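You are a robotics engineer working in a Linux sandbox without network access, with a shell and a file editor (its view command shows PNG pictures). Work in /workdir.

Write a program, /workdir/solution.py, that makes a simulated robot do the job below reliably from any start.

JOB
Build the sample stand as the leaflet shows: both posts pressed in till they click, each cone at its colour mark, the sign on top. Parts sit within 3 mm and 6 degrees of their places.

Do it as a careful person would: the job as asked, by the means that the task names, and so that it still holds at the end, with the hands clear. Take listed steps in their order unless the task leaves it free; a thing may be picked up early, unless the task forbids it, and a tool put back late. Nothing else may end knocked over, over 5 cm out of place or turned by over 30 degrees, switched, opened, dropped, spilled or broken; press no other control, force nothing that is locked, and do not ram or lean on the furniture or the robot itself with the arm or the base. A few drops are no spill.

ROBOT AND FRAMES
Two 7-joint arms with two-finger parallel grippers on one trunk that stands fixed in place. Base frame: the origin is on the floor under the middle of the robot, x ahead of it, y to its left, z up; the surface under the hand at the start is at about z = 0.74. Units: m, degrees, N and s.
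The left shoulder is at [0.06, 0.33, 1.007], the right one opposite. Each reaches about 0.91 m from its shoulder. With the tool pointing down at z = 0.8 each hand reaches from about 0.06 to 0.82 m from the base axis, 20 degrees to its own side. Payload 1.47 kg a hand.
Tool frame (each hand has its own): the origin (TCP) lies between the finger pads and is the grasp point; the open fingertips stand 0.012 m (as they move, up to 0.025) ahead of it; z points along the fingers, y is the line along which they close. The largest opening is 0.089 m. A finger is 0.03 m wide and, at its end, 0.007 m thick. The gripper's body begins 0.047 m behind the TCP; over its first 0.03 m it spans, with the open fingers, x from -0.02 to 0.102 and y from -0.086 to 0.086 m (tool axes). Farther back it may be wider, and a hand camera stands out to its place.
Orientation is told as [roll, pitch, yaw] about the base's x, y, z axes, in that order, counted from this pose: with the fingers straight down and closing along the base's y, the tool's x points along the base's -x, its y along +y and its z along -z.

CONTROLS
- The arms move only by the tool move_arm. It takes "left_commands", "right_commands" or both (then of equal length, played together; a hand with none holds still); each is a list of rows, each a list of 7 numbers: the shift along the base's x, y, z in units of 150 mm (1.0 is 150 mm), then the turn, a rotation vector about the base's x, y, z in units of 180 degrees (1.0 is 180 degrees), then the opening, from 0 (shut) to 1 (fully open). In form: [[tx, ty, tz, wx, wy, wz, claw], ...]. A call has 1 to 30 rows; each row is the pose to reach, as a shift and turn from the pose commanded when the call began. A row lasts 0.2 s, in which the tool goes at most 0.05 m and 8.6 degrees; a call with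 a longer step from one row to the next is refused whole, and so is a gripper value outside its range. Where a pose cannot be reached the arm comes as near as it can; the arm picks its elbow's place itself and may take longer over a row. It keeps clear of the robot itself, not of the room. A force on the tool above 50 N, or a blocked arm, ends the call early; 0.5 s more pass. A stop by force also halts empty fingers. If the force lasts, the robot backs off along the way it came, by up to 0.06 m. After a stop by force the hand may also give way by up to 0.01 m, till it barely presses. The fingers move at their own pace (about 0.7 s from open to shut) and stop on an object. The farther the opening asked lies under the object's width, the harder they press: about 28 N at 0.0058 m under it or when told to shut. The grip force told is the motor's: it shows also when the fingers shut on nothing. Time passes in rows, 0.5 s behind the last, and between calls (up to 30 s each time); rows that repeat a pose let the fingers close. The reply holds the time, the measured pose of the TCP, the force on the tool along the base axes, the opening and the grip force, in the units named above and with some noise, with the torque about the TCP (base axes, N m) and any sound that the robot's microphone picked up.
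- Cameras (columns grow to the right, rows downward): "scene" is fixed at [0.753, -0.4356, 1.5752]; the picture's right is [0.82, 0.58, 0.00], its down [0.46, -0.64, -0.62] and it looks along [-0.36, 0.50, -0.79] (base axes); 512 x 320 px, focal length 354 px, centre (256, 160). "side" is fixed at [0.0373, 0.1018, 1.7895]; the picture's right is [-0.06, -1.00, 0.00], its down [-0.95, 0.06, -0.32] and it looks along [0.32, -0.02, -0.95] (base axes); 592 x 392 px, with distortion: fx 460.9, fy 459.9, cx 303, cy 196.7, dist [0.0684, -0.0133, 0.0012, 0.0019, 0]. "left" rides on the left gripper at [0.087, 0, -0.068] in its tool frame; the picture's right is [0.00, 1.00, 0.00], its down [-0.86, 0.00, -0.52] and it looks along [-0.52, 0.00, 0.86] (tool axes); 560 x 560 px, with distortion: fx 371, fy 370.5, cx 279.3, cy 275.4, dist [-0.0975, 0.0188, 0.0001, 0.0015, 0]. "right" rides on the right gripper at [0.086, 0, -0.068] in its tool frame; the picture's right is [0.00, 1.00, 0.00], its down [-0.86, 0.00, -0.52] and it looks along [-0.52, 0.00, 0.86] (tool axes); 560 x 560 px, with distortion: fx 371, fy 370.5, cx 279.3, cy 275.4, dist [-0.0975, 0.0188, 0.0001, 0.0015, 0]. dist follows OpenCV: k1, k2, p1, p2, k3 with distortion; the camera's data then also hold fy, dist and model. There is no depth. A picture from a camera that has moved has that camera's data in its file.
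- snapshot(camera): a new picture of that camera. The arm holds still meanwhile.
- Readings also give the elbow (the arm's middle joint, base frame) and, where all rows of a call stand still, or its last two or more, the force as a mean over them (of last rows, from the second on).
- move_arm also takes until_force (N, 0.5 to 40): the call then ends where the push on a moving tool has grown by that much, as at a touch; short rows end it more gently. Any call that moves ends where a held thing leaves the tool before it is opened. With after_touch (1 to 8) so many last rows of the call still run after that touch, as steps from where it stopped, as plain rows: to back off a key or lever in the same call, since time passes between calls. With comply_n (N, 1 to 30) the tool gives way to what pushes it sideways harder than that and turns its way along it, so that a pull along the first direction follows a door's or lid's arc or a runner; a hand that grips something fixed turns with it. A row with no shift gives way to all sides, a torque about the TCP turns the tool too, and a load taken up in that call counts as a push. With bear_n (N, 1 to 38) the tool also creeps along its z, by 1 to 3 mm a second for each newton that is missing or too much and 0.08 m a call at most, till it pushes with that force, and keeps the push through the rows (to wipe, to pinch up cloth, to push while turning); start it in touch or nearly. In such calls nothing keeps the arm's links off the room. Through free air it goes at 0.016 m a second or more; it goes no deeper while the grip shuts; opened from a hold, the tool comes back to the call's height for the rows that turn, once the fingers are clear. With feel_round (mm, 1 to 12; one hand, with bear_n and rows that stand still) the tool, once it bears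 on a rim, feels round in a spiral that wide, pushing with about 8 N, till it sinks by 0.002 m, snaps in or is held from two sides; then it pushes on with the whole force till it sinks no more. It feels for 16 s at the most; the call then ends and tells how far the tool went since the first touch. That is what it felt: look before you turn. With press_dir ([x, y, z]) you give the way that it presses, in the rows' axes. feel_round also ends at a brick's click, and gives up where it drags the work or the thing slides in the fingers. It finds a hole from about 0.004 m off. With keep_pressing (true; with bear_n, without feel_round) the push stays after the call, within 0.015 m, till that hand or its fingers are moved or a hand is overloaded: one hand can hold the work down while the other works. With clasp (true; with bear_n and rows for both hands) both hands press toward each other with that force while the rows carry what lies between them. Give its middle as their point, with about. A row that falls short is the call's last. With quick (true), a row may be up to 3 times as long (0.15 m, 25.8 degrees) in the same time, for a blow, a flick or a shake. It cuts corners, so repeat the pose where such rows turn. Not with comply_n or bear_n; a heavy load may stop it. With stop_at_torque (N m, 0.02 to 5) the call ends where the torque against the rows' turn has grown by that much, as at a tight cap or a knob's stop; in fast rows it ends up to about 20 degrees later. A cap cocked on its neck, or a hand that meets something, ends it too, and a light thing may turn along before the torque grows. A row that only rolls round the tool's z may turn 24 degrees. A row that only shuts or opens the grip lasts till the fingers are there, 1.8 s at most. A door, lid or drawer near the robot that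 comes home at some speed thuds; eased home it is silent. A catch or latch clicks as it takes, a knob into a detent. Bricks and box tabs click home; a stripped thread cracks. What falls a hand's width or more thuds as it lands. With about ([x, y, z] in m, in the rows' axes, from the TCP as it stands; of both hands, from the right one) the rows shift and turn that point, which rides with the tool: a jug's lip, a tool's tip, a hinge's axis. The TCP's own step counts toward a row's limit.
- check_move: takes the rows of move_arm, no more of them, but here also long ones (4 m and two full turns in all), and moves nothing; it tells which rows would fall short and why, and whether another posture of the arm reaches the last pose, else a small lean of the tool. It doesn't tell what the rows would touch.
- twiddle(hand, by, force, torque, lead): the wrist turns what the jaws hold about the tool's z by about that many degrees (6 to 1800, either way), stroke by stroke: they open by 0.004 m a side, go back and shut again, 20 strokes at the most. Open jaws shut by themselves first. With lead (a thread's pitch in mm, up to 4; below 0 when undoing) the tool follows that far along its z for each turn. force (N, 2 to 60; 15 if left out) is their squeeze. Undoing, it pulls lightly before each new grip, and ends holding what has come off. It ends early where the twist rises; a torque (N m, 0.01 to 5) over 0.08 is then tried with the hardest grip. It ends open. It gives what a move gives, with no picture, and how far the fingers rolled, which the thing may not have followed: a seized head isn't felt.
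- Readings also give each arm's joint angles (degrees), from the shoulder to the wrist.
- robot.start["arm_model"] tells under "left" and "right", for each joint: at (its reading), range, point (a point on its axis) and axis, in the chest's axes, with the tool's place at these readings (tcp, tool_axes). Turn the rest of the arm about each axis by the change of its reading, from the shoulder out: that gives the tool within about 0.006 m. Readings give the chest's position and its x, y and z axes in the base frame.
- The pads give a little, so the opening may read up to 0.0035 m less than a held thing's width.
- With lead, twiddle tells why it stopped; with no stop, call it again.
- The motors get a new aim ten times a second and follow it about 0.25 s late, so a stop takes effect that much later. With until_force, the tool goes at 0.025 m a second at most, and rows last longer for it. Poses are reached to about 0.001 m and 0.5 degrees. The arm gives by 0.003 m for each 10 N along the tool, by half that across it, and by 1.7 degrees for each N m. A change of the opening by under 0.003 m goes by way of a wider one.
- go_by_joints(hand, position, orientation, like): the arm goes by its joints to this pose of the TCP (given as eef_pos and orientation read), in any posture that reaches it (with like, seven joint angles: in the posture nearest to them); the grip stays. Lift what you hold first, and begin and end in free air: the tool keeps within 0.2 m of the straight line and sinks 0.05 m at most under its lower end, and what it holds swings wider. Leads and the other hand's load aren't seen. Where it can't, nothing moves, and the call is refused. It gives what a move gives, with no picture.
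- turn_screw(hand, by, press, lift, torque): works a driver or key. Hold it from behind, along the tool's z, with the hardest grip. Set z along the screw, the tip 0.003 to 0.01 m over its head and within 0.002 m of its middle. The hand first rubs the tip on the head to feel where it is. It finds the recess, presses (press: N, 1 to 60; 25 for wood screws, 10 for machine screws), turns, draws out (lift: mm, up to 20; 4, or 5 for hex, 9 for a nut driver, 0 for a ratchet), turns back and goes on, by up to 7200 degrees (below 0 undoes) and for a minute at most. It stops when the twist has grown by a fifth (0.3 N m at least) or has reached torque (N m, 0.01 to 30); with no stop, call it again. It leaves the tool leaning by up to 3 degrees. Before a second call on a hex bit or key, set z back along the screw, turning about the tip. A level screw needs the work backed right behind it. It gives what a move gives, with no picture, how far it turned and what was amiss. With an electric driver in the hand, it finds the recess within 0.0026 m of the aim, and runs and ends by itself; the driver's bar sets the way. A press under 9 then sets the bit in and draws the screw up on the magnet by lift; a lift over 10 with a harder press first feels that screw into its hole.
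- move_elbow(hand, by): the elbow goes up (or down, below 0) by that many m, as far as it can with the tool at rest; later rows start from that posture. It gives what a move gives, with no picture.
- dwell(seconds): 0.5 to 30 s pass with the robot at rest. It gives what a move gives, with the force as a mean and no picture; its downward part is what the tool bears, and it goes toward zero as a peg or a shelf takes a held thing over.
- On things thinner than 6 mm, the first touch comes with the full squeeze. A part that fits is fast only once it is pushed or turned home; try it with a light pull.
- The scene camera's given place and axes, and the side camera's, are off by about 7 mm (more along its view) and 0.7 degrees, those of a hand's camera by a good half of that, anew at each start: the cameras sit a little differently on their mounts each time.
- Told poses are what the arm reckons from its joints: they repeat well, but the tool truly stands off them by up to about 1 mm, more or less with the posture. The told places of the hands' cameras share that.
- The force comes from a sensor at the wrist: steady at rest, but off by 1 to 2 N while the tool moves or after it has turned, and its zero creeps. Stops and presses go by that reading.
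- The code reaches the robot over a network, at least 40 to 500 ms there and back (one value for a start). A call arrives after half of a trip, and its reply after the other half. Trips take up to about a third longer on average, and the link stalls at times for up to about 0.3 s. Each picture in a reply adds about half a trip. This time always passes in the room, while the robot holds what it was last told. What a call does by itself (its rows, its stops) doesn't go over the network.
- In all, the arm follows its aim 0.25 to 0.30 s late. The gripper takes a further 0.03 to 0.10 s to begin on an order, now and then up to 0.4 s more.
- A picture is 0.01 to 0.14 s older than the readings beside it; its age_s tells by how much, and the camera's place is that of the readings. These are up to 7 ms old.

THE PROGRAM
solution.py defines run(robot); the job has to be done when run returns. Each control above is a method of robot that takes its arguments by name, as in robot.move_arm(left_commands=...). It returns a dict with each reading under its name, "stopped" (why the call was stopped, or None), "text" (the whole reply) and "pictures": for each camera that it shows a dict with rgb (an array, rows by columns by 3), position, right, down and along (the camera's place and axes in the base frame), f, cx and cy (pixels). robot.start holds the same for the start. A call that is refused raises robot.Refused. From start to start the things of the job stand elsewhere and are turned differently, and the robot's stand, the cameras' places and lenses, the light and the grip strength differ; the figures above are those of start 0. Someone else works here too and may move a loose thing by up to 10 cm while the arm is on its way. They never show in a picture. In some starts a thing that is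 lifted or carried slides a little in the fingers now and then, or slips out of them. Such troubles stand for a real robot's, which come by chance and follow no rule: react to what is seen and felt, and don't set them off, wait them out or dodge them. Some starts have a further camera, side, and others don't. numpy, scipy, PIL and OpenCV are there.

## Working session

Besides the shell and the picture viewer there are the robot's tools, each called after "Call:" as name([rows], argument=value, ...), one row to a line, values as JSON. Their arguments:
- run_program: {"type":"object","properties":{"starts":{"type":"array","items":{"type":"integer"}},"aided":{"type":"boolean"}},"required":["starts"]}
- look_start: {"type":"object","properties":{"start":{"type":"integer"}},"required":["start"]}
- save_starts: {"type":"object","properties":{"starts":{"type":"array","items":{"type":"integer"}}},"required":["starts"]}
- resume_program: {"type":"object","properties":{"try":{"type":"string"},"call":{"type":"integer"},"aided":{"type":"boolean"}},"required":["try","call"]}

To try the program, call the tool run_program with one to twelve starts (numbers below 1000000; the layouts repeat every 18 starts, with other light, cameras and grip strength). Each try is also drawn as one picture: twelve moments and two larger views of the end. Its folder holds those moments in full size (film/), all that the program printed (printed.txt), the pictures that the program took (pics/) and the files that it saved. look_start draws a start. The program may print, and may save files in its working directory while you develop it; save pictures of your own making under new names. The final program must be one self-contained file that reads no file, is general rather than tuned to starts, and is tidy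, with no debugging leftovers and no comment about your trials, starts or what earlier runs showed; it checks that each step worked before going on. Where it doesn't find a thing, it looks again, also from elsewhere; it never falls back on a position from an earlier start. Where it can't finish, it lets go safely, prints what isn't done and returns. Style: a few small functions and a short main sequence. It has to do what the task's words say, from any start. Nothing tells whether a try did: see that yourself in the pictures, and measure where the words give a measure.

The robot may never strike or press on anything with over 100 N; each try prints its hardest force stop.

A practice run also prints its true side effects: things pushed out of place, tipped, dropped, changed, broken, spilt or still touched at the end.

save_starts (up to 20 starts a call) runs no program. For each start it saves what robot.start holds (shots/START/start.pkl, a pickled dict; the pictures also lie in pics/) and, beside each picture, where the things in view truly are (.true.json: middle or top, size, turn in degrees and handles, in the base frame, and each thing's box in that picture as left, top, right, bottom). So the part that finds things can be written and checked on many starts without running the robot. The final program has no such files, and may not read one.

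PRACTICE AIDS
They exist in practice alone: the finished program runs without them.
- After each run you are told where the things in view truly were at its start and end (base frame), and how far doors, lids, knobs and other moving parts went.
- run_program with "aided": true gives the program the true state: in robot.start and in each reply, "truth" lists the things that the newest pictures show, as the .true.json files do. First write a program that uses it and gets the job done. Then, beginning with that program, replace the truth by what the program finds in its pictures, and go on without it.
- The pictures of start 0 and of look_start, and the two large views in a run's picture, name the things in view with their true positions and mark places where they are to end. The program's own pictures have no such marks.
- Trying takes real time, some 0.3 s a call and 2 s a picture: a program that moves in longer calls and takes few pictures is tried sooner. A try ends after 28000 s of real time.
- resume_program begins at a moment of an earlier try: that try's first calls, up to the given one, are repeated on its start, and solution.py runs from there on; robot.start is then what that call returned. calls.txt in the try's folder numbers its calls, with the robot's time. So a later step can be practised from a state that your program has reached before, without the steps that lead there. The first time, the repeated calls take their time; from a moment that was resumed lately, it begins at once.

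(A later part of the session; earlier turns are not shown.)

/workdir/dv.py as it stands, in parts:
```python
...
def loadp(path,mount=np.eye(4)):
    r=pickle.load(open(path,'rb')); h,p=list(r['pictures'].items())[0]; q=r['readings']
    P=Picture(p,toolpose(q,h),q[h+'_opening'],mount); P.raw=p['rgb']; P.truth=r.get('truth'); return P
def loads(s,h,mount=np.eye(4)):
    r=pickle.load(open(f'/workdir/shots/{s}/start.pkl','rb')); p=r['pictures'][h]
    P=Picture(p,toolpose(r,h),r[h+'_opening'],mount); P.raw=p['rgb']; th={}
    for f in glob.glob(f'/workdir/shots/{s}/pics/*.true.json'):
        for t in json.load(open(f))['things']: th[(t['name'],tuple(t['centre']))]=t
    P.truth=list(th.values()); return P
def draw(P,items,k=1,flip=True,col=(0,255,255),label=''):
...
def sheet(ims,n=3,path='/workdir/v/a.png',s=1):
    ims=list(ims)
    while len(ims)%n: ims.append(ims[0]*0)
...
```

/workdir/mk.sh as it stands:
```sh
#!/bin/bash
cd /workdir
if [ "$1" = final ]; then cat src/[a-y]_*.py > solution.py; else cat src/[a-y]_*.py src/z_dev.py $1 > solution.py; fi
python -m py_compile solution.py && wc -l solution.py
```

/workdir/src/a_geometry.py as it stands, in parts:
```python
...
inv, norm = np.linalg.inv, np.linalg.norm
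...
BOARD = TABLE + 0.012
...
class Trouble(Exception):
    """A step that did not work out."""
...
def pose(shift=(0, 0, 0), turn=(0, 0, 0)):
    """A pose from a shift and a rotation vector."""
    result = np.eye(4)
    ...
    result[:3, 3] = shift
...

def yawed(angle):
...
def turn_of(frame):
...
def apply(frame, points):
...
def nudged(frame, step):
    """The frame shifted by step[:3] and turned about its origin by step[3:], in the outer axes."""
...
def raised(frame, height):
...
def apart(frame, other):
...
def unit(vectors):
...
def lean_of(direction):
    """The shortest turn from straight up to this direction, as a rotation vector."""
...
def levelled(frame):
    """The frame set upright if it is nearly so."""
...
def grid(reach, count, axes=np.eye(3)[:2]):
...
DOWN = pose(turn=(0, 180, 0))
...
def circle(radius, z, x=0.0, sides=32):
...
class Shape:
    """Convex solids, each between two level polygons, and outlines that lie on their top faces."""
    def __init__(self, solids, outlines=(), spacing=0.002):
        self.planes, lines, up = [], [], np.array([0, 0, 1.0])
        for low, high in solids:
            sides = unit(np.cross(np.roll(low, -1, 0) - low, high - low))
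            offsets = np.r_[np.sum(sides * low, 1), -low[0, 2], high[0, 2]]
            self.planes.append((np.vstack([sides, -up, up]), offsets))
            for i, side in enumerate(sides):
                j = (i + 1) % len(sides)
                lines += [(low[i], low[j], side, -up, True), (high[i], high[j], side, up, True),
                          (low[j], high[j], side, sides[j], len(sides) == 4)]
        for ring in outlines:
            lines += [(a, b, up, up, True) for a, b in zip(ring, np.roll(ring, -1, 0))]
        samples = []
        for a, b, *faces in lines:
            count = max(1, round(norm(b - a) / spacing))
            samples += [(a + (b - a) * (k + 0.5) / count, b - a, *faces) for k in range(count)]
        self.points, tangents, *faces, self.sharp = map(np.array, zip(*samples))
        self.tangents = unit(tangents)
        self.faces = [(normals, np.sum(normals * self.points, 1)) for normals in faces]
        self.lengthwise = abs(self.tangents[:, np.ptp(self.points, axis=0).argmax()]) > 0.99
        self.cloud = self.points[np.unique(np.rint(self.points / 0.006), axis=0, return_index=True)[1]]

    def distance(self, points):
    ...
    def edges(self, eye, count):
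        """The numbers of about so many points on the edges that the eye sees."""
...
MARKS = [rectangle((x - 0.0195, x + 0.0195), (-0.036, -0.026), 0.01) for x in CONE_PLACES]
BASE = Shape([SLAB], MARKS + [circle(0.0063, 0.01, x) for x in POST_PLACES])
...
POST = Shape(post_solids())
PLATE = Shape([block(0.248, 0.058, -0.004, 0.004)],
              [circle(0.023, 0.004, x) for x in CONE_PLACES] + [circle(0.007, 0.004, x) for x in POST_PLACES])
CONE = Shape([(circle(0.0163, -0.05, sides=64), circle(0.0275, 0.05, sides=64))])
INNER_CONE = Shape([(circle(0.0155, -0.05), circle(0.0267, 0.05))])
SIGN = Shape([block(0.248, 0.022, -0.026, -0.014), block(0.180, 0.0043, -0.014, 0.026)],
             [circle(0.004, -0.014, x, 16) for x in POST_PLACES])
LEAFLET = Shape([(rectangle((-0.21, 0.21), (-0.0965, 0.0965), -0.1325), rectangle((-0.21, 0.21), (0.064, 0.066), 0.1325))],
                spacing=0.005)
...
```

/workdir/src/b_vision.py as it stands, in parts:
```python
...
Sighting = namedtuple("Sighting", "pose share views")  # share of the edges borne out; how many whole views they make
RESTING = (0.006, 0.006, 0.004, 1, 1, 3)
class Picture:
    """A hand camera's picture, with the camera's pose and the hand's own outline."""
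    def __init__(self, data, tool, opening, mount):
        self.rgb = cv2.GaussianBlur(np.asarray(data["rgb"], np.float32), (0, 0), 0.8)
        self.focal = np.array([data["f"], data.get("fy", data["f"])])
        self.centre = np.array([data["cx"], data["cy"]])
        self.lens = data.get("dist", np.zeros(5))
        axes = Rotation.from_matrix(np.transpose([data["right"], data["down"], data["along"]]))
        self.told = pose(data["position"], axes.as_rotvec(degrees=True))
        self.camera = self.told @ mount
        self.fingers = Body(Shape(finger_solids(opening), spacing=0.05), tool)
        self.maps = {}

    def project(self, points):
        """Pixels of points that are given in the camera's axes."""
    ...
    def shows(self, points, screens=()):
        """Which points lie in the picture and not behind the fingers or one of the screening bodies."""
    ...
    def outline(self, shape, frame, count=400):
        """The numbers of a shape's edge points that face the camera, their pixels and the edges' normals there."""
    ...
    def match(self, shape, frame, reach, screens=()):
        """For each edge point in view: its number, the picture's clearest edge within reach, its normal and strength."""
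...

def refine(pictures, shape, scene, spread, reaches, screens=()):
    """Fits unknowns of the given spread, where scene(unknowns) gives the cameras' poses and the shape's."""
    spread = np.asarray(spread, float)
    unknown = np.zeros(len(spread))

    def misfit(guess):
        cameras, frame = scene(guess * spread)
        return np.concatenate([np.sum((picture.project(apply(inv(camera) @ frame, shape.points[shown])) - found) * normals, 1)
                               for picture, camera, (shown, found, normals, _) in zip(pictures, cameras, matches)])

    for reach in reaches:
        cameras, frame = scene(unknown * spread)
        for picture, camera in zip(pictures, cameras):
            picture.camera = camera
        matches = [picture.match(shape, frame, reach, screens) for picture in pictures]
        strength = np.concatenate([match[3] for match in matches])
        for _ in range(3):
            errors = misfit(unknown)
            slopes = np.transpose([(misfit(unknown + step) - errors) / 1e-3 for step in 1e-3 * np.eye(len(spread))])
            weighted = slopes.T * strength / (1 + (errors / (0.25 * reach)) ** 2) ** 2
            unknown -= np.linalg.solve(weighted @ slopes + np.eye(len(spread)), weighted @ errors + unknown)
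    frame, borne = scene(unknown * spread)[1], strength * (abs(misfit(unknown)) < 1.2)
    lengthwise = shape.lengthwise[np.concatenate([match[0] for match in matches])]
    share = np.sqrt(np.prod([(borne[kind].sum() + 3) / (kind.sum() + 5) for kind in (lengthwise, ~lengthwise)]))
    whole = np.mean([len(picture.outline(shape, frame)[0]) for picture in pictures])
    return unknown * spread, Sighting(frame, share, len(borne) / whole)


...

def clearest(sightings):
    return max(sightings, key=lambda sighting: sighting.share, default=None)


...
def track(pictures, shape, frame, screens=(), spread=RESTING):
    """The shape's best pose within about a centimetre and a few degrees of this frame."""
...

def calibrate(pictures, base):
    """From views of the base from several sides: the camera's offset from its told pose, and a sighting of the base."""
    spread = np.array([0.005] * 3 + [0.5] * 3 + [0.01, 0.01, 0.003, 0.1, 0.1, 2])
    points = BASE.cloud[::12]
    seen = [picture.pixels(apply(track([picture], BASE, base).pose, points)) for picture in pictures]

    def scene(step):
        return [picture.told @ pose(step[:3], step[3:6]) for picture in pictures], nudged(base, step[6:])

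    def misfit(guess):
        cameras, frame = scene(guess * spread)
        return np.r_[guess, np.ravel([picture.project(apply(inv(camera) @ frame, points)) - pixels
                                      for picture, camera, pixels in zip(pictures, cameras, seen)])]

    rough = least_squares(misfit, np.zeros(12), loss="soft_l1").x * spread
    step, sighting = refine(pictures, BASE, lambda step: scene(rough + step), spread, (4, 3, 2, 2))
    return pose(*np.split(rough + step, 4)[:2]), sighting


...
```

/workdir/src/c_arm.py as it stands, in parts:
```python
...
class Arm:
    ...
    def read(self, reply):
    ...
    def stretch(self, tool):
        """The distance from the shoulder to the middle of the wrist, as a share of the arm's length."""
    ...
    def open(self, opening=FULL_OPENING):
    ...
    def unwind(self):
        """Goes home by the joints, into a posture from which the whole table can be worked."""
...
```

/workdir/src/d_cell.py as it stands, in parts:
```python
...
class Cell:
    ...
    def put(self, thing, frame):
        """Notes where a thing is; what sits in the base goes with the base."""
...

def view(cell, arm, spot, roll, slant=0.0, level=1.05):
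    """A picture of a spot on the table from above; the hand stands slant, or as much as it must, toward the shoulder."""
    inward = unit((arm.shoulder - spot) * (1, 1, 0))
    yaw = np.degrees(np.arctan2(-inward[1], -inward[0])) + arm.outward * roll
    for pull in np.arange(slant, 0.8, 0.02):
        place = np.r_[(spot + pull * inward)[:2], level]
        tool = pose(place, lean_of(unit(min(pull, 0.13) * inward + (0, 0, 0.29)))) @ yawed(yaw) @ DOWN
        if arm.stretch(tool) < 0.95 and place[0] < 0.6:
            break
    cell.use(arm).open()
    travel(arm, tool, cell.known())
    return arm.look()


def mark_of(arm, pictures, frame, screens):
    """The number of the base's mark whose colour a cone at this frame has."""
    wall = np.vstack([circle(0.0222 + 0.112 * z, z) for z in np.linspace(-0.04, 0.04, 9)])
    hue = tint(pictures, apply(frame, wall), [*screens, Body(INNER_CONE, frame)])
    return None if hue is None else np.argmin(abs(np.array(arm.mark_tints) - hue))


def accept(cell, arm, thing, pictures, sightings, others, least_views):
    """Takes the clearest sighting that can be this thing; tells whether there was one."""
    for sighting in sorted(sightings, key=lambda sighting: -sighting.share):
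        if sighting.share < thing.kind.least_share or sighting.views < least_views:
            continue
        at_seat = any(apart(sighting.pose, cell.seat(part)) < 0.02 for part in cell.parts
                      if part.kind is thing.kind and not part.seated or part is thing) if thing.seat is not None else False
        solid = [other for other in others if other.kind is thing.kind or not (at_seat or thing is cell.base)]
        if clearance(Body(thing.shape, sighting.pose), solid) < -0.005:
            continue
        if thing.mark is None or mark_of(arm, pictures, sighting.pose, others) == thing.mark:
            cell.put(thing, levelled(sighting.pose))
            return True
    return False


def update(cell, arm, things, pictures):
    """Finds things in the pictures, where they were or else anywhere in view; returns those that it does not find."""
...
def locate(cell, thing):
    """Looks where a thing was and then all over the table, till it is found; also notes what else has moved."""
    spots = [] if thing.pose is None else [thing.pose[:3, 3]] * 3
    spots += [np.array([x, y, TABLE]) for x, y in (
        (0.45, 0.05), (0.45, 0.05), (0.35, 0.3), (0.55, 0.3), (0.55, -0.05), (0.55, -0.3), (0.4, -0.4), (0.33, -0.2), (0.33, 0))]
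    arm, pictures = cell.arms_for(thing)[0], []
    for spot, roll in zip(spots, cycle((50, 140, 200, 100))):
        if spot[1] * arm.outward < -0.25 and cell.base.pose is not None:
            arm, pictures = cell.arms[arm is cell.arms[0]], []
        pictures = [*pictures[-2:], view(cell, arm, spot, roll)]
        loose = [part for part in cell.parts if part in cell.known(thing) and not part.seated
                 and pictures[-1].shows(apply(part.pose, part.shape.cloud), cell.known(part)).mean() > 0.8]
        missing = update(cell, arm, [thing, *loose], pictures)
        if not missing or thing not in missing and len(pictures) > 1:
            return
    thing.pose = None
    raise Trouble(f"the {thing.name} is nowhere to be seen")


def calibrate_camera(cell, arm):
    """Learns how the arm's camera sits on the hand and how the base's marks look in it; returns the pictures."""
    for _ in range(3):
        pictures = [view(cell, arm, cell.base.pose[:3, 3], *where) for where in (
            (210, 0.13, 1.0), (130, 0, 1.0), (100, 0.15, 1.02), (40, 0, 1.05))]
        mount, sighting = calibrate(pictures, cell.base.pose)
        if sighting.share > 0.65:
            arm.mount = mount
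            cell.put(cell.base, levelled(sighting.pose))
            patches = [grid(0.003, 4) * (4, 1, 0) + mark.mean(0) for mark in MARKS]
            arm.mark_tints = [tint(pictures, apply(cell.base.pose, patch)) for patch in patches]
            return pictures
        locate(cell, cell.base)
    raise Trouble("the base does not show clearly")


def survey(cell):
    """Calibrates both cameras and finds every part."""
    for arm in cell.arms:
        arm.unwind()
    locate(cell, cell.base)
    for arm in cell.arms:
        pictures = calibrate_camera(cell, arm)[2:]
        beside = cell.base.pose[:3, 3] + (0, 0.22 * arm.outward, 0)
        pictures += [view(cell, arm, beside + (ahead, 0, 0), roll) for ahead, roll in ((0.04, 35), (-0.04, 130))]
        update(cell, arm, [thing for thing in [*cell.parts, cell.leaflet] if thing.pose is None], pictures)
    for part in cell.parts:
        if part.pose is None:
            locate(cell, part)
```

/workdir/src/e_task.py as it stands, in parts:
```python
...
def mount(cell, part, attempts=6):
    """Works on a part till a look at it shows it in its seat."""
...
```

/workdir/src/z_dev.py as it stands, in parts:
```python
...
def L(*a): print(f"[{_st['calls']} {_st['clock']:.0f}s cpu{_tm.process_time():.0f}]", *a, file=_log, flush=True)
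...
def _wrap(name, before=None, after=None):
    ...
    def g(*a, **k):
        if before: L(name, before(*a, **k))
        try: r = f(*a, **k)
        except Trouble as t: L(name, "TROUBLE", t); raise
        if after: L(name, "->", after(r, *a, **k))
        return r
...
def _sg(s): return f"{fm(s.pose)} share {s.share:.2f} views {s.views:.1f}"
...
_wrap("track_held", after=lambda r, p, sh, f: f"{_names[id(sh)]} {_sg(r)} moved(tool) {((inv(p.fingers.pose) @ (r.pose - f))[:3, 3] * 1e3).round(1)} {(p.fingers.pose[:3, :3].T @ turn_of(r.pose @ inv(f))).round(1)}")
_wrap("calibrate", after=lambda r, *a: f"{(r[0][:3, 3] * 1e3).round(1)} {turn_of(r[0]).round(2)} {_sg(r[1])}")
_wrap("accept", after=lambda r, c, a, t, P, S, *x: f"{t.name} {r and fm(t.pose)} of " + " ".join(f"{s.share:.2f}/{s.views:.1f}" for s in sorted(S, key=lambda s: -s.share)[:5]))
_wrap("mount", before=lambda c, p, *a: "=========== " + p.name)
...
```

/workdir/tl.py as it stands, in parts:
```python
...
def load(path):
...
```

```bash
cd /workdir; cat >> dv.py <<'E'
def rec(run,mount=None):
    out={}
    for r in pickle.load(open(glob.glob(f'/workdir/runs/{run}*/rec.pkl')[0],'rb')):
        d=dict(r['data']); d['rgb']=cv2.imdecode(d['png'],1)
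        P=Picture(d,r['tool'],r['opening'],r['mount'] if mount is None else mount); P.raw=d['rgb']; P.r=r; P.n=r['n']; out[r['n']]=P
    return out
def fm(T): return f"({T[0,3]:.4f},{T[1,3]:.4f},{T[2,3]:.4f}) tilt{norm(lean_of(T[:3,2])):.1f} yaw{np.degrees(np.arctan2(T[1,0],T[0,0])):.2f}"
def shape_of(name): return {'base':BASE,'leaf':LEAFLET,'post':POST,'hole':PLATE,'cone':CONE,'sign':SIGN}[name[:4]]
def show(P,extra=(),k=1):
    items=[(shape_of(n),T) for n,T,_ in P.r['known'] if T is not None]
    return draw(P,list(extra) or items,k,label=str(P.n))
E
sed -i 's/pts,px,n=P.outline(sh,T); ok=.*/i,px,n=P.outline(sh,T,150*k); ok=P.shows(apply(T,sh.points[i]))/' dv.py
cat > t7.py <<'E'
from dv import *
ML,MR=pickle.load(open('m4.pkl','rb'))
for M in (ML,MR): print((M[:3,3]*1e3).round(1),turn_of(M).round(2))
B=pose((.433,.066,.763),(0,0,-90))
for ids in ([3,4,5,6],[1,2,3,4,5,6],[3,4,5,6,7,8],[3,4,5,6,7],[3,5,6,8],[9,10,11,12],[9,10,11,12,13,14]):
    R=rec('007',np.eye(4)); M,s=calibrate([R[i] for i in ids],B)
    print(ids,(M[:3,3]*1e3).round(1),turn_of(M).round(2),fm(s.pose),round(s.share,2))
sheet([show(R[i]) for i in (3,4,5,6,7,8,12,13,14)])
E
python t7.py
```

```text
[5.4 2.8 3.7] [-0.14  0.1  -0.35]
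[4.  0.  0.8] [-0.09 -0.81 -0.34]
[3, 4, 5, 6] [4.6 2.6 2.7] [-0.35  0.46 -1.33] (0.4355,0.0701,0.7636) tilt0.0 yaw-88.90 0.93
[1, 2, 3, 4, 5, 6] [5.3 1.8 2.8] [-0.48  0.18 -0.87] (0.4355,0.0700,0.7632) tilt0.1 yaw-89.41 0.93
[3, 4, 5, 6, 7, 8] [6.1 3.9 3.3] [-0.12 -0.06 -0.55] (0.4355,0.0700,0.7632) tilt0.0 yaw-89.81 0.92
[3, 4, 5, 6, 7] [6.1 3.4 3.1] [-0.2  -0.05 -0.6 ] (0.4356,0.0700,0.7632) tilt0.0 yaw-89.76 0.93
[3, 5, 6, 8] [5.5 4.3 3.3] [-0.05 -0.05 -0.29] (0.4355,0.0700,0.7634) tilt0.1 yaw-90.01 0.88
[9, 10, 11, 12] [ 2.2 -0.9  0.4] [-0.09 -0.43 -0.41] (0.4345,0.0694,0.7611) tilt0.1 yaw-89.95 0.91
[9, 10, 11, 12, 13, 14] [ 2.5 -1.   0.3] [-0.11 -0.5  -0.32] (0.4345,0.0694,0.7611) tilt0.1 yaw-90.08 0.88
```

View /workdir/v/a.png

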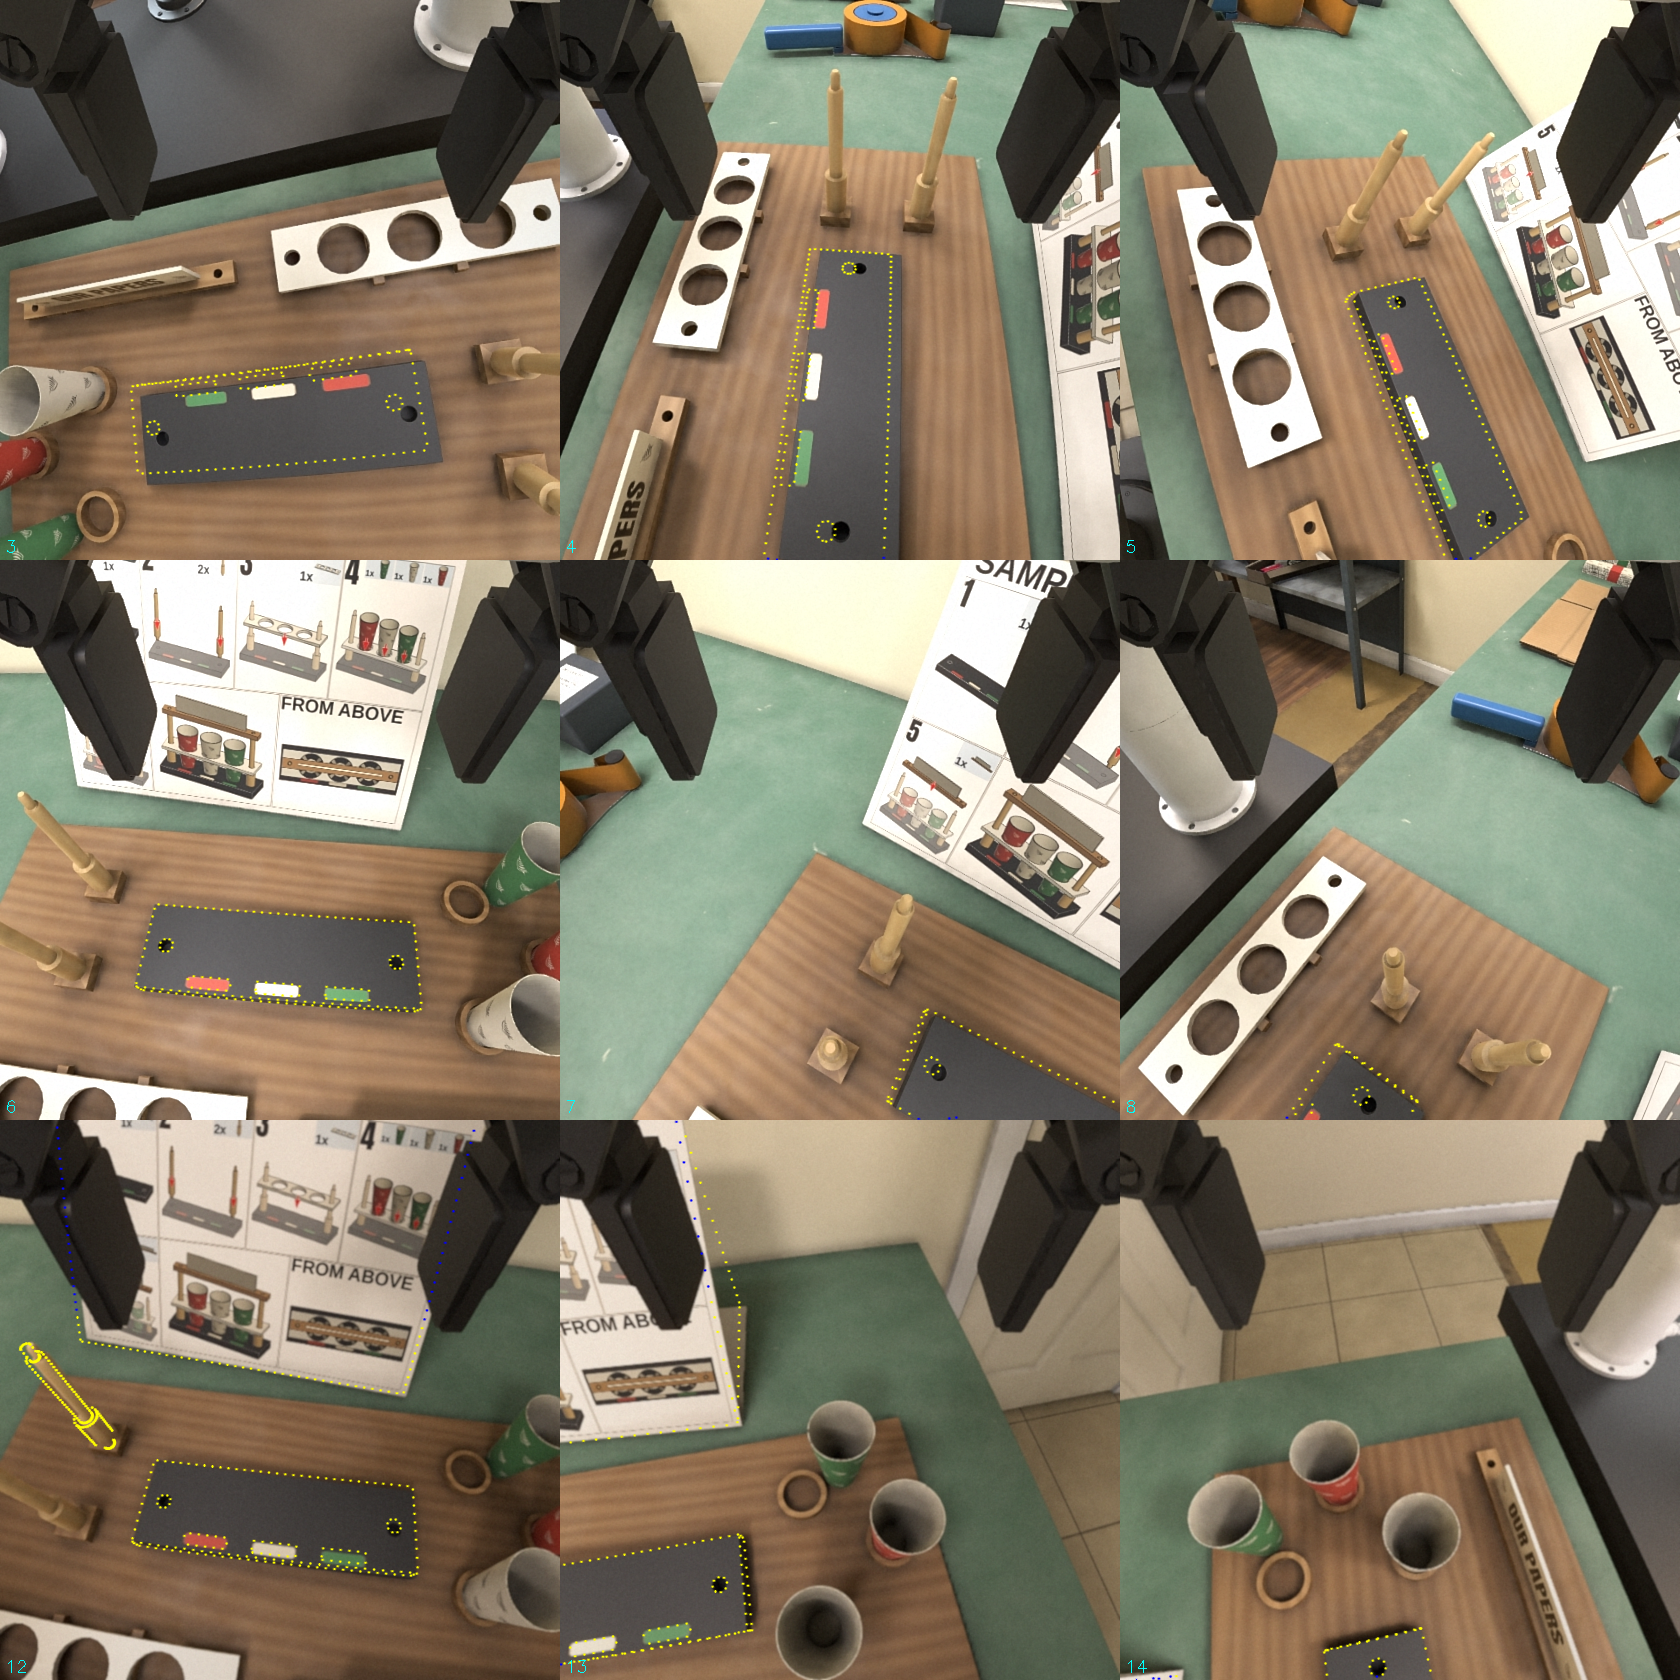

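```bash
cd /workdir; cat > /tmp/p.py <<'E'
s=open('src/b_vision.py').read()
i=s.index('def refine('); j=s.index('def clearest(')
s=s[:i]+'''def align(pictures, shape, frame, spread, screens, pivot, reaches):
    """Moves the shape onto the pictures' edges; gives its pose, and which edge points show and are borne out."""
    spread, unknown, own = np.asarray(spread, float), np.zeros(6), inv(pivot) @ frame

    def moved(guess):
        return pivot @ pose(*np.split(guess * spread, 2)) @ own

    def misfit(guess):
        return np.concatenate([np.sum((picture.pixels(apply(moved(guess), shape.points[shown])) - found) * normals, 1)
                               for picture, (shown, found, normals, _) in zip(pictures, matches)])

    for reach in reaches:
        matches = [picture.match(shape, moved(unknown), reach, screens) for picture in pictures]
        strength = np.concatenate([match[3] for match in matches])
        for _ in range(3):
            errors = misfit(unknown)
            slopes = np.transpose([(misfit(unknown + step) - errors) / 1e-3 for step in 1e-3 * np.eye(6)])
            weighted = slopes.T * strength / (1 + (errors / (0.25 * reach)) ** 2) ** 2
            unknown -= np.linalg.solve(weighted @ slopes + np.eye(6), weighted @ errors + unknown)
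    return moved(unknown), np.concatenate([match[0] for match in matches]), strength * (abs(misfit(unknown)) < 1.2)


def fit(pictures, shape, frame, spread=RESTING, screens=(), pivot=None):
    """The shape's best pose very near this frame; the spread of its shift and turn is given in the pivot's axes."""
    pivot = pose(frame[:3, 3]) if pivot is None else pivot
    frame, shown, borne = align(pictures, shape, frame, spread, screens, pivot, (6, 4, 3, 2, 2))
    if len(pictures) > 1:  # each picture may be off by a little of its own
        singly = [align([picture], shape, frame, [0.0002] * 3 + [0.01] * 3, screens, pivot, (3, 2))[1:] for picture in pictures]
        shown, borne = map(np.concatenate, zip(*singly))
    lengthwise = shape.lengthwise[shown]
    share = np.sqrt(np.prod([(borne[edges].sum() + 3) / (edges.sum() + 5) for edges in (lengthwise, ~lengthwise)]))
    return Sighting(frame, share, len(shown) / np.mean([len(picture.outline(shape, frame)[0]) for picture in pictures]))


'''+s[j:]
i=s.index('def calibrate(')
s=s[:i]+'''def calibrate(pictures, sightings):
    """From sightings of the base from several sides: the camera's offset from its told pose, and the base's pose."""
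    spread = np.array([[0.005] * 3 + [0.4] * 3, [0.02, 0.02, 0.004, 0.1, 0.1, 3]] + [[0.0005] * 3 + [0.12] * 3] * len(pictures))
    points = [BASE.cloud[picture.shows(apply(sighting.pose, BASE.cloud))][::8] for picture, sighting in zip(pictures, sightings)]
    seen = [picture.pixels(apply(sighting.pose, some)) for picture, sighting, some in zip(pictures, sightings, points)]

    def misfit(guess):
        mount, base, *slips = guess.reshape(-1, 6) * spread
        errors = [picture.project(apply(inv(nudged(picture.told, slip) @ pose(mount[:3], mount[3:]))
                                        @ nudged(sightings[0].pose, base), some)) - pixels
                  for picture, slip, some, pixels in zip(pictures, slips, points, seen)]
        return np.r_[guess, np.concatenate(errors).ravel()]

    mount, base, *_ = least_squares(misfit, np.zeros(spread.size), loss="soft_l1", f_scale=2).x.reshape(-1, 6) * spread
    return pose(mount[:3], mount[3:]), nudged(sightings[0].pose, base)


def tint(pictures, points, normals, screens=()):
    """The hue of a surface, from green (below zero) to red; None if too little of it faces the cameras."""
    colours = []
    for picture in pictures:
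        facing = np.sum(unit(picture.camera[:3, 3] - points) * normals, 1) > 0.2
        shown = points[facing & picture.shows(points, screens)]
        colours += list(picture.colours(picture.pixels(shown))) if len(shown) else []
    return np.median([np.log((red + 5) / (green + 5)) for red, green, _ in colours]) if len(colours) >= 10 else None


'''
s=s.replace('''        self.camera = self.told @ mount
''','''        self.camera = self.told @ mount
''')
open('src/b_vision.py','w').write(s)

s=open('src/a_geometry.py').read()
s=s.replace("INNER_CONE = Shape([(circle(0.0155, -0.05), circle(0.0267, 0.05))])\n","")
s=s.replace('''        self.cloud = self.points[np.unique(np.rint(self.points / 0.006), axis=0, return_index=True)[1]]
''','''        cores = [np.linspace(low.mean(0), high.mean(0), 7)[1:-1] for low, high in solids]
        self.cloud = np.vstack([self.points[np.unique(np.rint(self.points / 0.006), axis=0, return_index=True)[1]], *cores])
''')
open('src/a_geometry.py','w').write(s)

s=open('src/d_cell.py').read()
i=s.index('def mark_of('); j=s.index('def accept(')
s=s[:i]+'''def mark_of(arm, pictures, frame, screens):
    """The number of the base's mark whose colour a cone at this frame has."""
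    wall = abs(CONE.cloud[:, 2]) < 0.04
    outward = unit(unit(CONE.cloud[wall] * (1, 1, 0)) - (0, 0, 0.11))
    hue = tint(pictures, apply(frame, CONE.cloud[wall]), outward @ frame[:3, :3].T, screens)
    return None if hue is None else np.argmin(abs(np.array(arm.mark_tints) - hue))


'''+s[j:]
i=s.index('def calibrate_camera(')
s=s[:i]+'''def calibrate_camera(cell, arm):
    """Learns how the arm's camera sits on the hand and how the base's marks look in it; returns the pictures."""
    for _ in range(3):
        pictures = [view(cell, arm, cell.base.pose[:3, 3] + (ahead, outward * arm.outward, 0), roll, slant)
                    for ahead, outward, roll, slant in
                    ((0, -0.11, 40, 0), (0, 0, 100, 0.15), (0, 0.1, 210, 0.13), (-0.08, 0.03, 130, 0), (0.02, 0.12, 35, 0))]
        sightings = [track([picture], BASE, cell.base.pose) for picture in pictures]
        clear = [pair for pair in zip(pictures, sightings) if pair[1].share > 0.65 and pair[1].views > 0.5]
        if len(clear) >= 4:
            arm.mount, base = calibrate(*zip(*clear))
            cell.put(cell.base, levelled(base))
            for picture in pictures:
                picture.camera = picture.told @ arm.mount
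            patches = [apply(base, grid(0.002, 4) * (6, 1, 0) + mark.mean(0)) for mark in MARKS]
            arm.mark_tints = [tint(pictures, patch, (0, 0, 1)) for patch in patches]
            return pictures
        locate(cell, cell.base)
    raise Trouble("the base does not show clearly")


def survey(cell):
    """Calibrates both cameras and finds every part."""
    for arm in cell.arms:
        arm.unwind()
    locate(cell, cell.base)
    for arm in cell.arms:
        pictures = calibrate_camera(cell, arm)
        update(cell, arm, [cell.leaflet], pictures[::4])
        pictures = pictures[2:] + [view(cell, arm, cell.base.pose[:3, 3] + (0, 0.25 * arm.outward, 0), 90)]
        update(cell, arm, [part for part in cell.parts if part.pose is None], pictures)
    for part in cell.parts:
        if part.pose is None:
            locate(cell, part)


'''
open('src/d_cell.py','w').write(s)
s=open('src/z_dev.py').read()
s=s.replace("{turn_of(r[0]).round(2)} {_sg(r[1])}","{turn_of(r[0]).round(2)} {fm(r[1])}")
s=s.replace('''after=lambda r, c, a, t, P, S, *x: f"{t.name}''','''after=lambda r, c, a, t, P, S, *x: S and f"{t.name}''').replace('''        if after: L(name, "->", after(r, *a, **k))''','''        if after and after(r, *a, **k) != []: L(name, "->", after(r, *a, **k))''')
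open('src/z_dev.py','w').write(s)
E
python /tmp/p.py; cat > t7.py <<'E'
from dv import *
B=pose((.433,.066,.763),(0,0,-90))
for ids in ([3,4,5,6],[1,2,3,4,5,6],[3,4,5,6,7,8],[9,10,11,12],[9,10,11,12,13,14]):
    R=rec('007',np.eye(4)); P=[R[i] for i in ids]; t0=time.time(); M,s=calibrate(P,[track([p],BASE,B) for p in P])
    print(ids,(M[:3,3]*1e3).round(1),turn_of(M).round(2),fm(s),time.time()-t0)
MS=pickle.load(open('mounts.pkl','rb'))
wall = abs(CONE.cloud[:, 2]) < 0.04
outward = unit(unit(CONE.cloud[wall] * (1, 1, 0)) - (0, 0, 0.11))
for s in (0,2,3,8,9,13,16,17):
    T=loads(s,'left').truth; b=[t for t in T if 'stand base' in t['name']][0]; B=pose(b['centre'],(0,0,-90))
    for h in ('left','right'):
        P=[loadp(f'runs/006_start{s}/{h}{v}.pkl',MS[s,h] if (s,h) not in ((0,'right'),(2,'right'),(16,'right')) else np.eye(4)) for v in 'ABCD']
        bs=[track([p],BASE,B).pose for p in P]
        line=f'{s} {h} marks '+str([np.round(np.median([x for x in [tint([p],apply(b,grid(0.002,4)*(6,1,0)+m.mean(0)),(0,0,1)) for p,b in zip(P,bs)] if x is not None]),2).item() for m in MARKS])
        for c in ('cream','red','green'):
            t=[t for t in T if c+' sample' in t['name']][0]
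            if t['tilt']>20: continue
            o=[]
            for p in P:
                g=track([p],CONE,pose(t['centre']))
                if g.views>.5 and g.share>.5:
                    x=tint([p],apply(g.pose,CONE.cloud[wall]),outward@g.pose[:3,:3].T); o.append(x and round(float(x),2))
            line+=f' {c} {o}'
        print(line)
E
python t7.py
```

```text
[3, 4, 5, 6] [5.1 3.9 2.5] [-0.19 -0.02 -0.11] (0.4354,0.0698,0.7639) tilt0.2 yaw-90.19 0.650752067565918
[1, 2, 3, 4, 5, 6] [3.9 2.6 2.8] [-0.4   0.13  0.04] (0.4355,0.0701,0.7630) tilt1.0 yaw-90.21 0.9065260887145996
[3, 4, 5, 6, 7, 8] [5.3 4.5 2.3] [-0.14  0.   -0.32] (0.4353,0.0701,0.7642) tilt0.2 yaw-89.96 0.7698080539703369
[9, 10, 11, 12] [ 1.2 -1.1 -0.6] [-0.23 -0.25 -0.46] (0.4343,0.0690,0.7618) tilt0.6 yaw-89.90 0.4675710201263428
[9, 10, 11, 12, 13, 14] [ 2.2 -0.8 -0.6] [-0.21 -0.46 -0.35] (0.4344,0.0688,0.7620) tilt0.6 yaw-90.10 0.7061572074890137
0 left marks [0.05000000074505806, 0.7599999904632568, -0.4099999964237213] cream [0.03, 0.08] green [-0.42, -0.41]
0 right marks [0.009999999776482582, nan, -0.3700000047683716] cream [None, None, 0.04, 0.04] green [-0.42, -0.39, None, -0.43]
2 left marks [0.03999999910593033, 0.7300000190734863, -0.4000000059604645] cream [] red [] green [-0.37]
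2 right marks [0.029999999329447746, nan, -0.36000001430511475] cream [None, None, None, None] red [0.81, 0.78, None, 0.77] green [-0.34, -0.32, None, -0.34]
3 left marks [0.019999999552965164, 0.699999988079071, -0.41999998688697815] cream [] red []
3 right marks [0.009999999776482582, 0.7099999785423279, -0.33000001311302185] cream [None, None, 0.17, None] red [None, None, None, 0.66]
8 left marks [0.05999999865889549, 0.8299999833106995, -0.38999998569488525] cream [] red [] green []
8 right marks [0.019999999552965164, 0.7699999809265137, -0.3400000035762787] cream [None, None, 0.11, None] red [0.84, 0.82, 0.81, None] green [-0.36, -0.32, None, -0.35]
9 left marks [0.009999999776482582, 0.7900000214576721, nan] cream [] green []
9 right marks [0.009999999776482582, 0.7400000095367432, -0.4000000059604645] cream [-0.01, 0.05, 0.06, None] green [-0.41, -0.4, None, -0.42]
13 left marks [0.3400000035762787, 1.100000023841858, -0.10000000149011612] cream [] red [] green []
13 right marks [0.009999999776482582, 0.75, -0.28999999165534973] cream [0.13, 0.14, 0.15, None] red [0.83, 0.81, 0.82, 0.79] green [-0.29, -0.27, -0.25, -0.28]
16 left marks [0.07000000029802322, 0.800000011920929, -0.38999998569488525] cream [] red []
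16 right marks [0.0, 0.699999988079071, -0.28999999165534973] cream [None, None, 0.13, None] red [0.82, 0.77, 0.77, None]
17 left marks [-0.0, 0.7599999904632568, -0.46000000834465027] cream [] green []
17 right marks [0.029999999329447746, 0.7400000095367432, -0.36000001430511475] cream [None, None, None, None] green [-0.39, -0.35, None, -0.38]
numpy/_core/fromnumeric.py:3860: RuntimeWarning: Mean of empty slice.
  return _methods._mean(a, axis=axis, dtype=dtype,
numpy/_core/_methods.py:144: RuntimeWarning: invalid value encountered in scalar divide
  ret = ret.dtype.type(ret / rcount)
```

```bash
cd /workdir; cat > /tmp/p.py <<'E'
s=open('src/b_vision.py').read()
s=s.replace("[0.02, 0.02, 0.004, 0.1, 0.1, 3]]","[0.02, 0.02, 0.002, 0.1, 0.1, 3]]")
s=s.replace("    points = [BASE.cloud[picture.shows(","    start = raised(levelled(sightings[0].pose), BOARD + 0.01 - sightings[0].pose[2, 3])\n    points = [BASE.cloud[picture.shows(")
s=s.replace("nudged(sightings[0].pose, base)","nudged(start, base)")
s=s.replace("* normals, 1) > 0.2","* normals, 1) > 0.15")
open('src/b_vision.py','w').write(s)
s=open('src/d_cell.py').read()
s=s.replace('''def view(cell, arm, spot, roll, slant=0.0, level=1.05):''','''def view(cell, arm, spot, roll, slant=0.0, back=0.0):''')
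s=s.replace('''        place = np.r_[(spot + pull * inward)[:2], level]
        tool = pose(place, lean_of(unit(min(pull, 0.13) * inward + (0, 0, 0.29)))) @ yawed(yaw) @ DOWN
        if arm.stretch(tool) < 0.95 and place[0] < 0.6:
''','''        place = np.r_[(spot + pull * inward)[:2], VIEW_LEVEL]
        tool = pose(place, lean_of(unit(min(pull, 0.13) * inward + (0, 0, 0.29)))) @ yawed(yaw) @ DOWN @ pose((back, 0, 0))
        if arm.stretch(tool) < 0.95 and tool[0, 3] < 0.6:
''')
s=s.replace('''def view(''','''VIEW_LEVEL = 1.05


def view(''')
s=s.replace("view(cell, arm, spot, roll)]\n        loose","view(cell, arm, spot, roll, back=0.06)]\n        loose")
s=s.replace('''        if thing.mark is None or mark_of(arm, pictures, sighting.pose, others) == thing.mark:
''','''        mark = None if thing.mark is None else mark_of(arm, pictures, sighting.pose, others)
        if mark == thing.mark or mark is None and thing.pose is not None and apart(thing.pose, sighting.pose) < 0.02:
''')
open('src/d_cell.py','w').write(s)
E
python /tmp/p.py; ./mk.sh
```

```text
1049 solution.py
```

Call:
run_program(starts=[4])

```text
start 4: the program ran to its end; ended at 579 s after 279 calls; force stops 0; side effects: none; picture: runs/008_start4/film.png
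truly, at the start (base frame, m): white hole plate middle [0.29, 0.21, 0.768], turned -90.0 degrees; red sample cone middle [0.445, -0.195, 0.802], turned -90.0 degrees; cream sample cone middle [0.385, -0.12, 0.802], turned -90.0 degrees; green sample cone middle [0.522, -0.162, 0.802], turned 94.0 degrees; header sign middle [0.29, -0.08, 0.778], turned -90.0 degrees; wooden post middle [0.405, 0.26, 0.835], turned -90.0 degrees; wooden post middle [0.495, 0.26, 0.835], turned -90.0 degrees; slate stand base middle [0.435, 0.07, 0.762], turned -90.0 degrees; sample kit board middle [0.405, 0.07, 0.754], turned -90.0 degrees; stand leaflet middle [0.717, 0.137, 0.873], turned -95.0 degrees
truly, at the end (base frame, m): white hole plate middle [0.434, 0.071, 0.821], turned -90.0 degrees; red sample cone middle [0.434, 0.132, 0.822], turned -49.0 degrees; cream sample cone middle [0.434, 0.07, 0.822], turned -48.0 degrees; green sample cone middle [0.434, 0.01, 0.822], turned 83.0 degrees; header sign middle [0.435, 0.071, 0.933], turned -90.0 degrees; wooden post middle [0.435, 0.178, 0.84], turned -101.0 degrees; wooden post middle [0.434, -0.038, 0.84], turned -116.0 degrees; blue tape gun middle [0.399, 0.679, 0.769], turned 10.0 degrees
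The stand is built.
calls 279 pictures 80 clock 578.8 cpu 111
```

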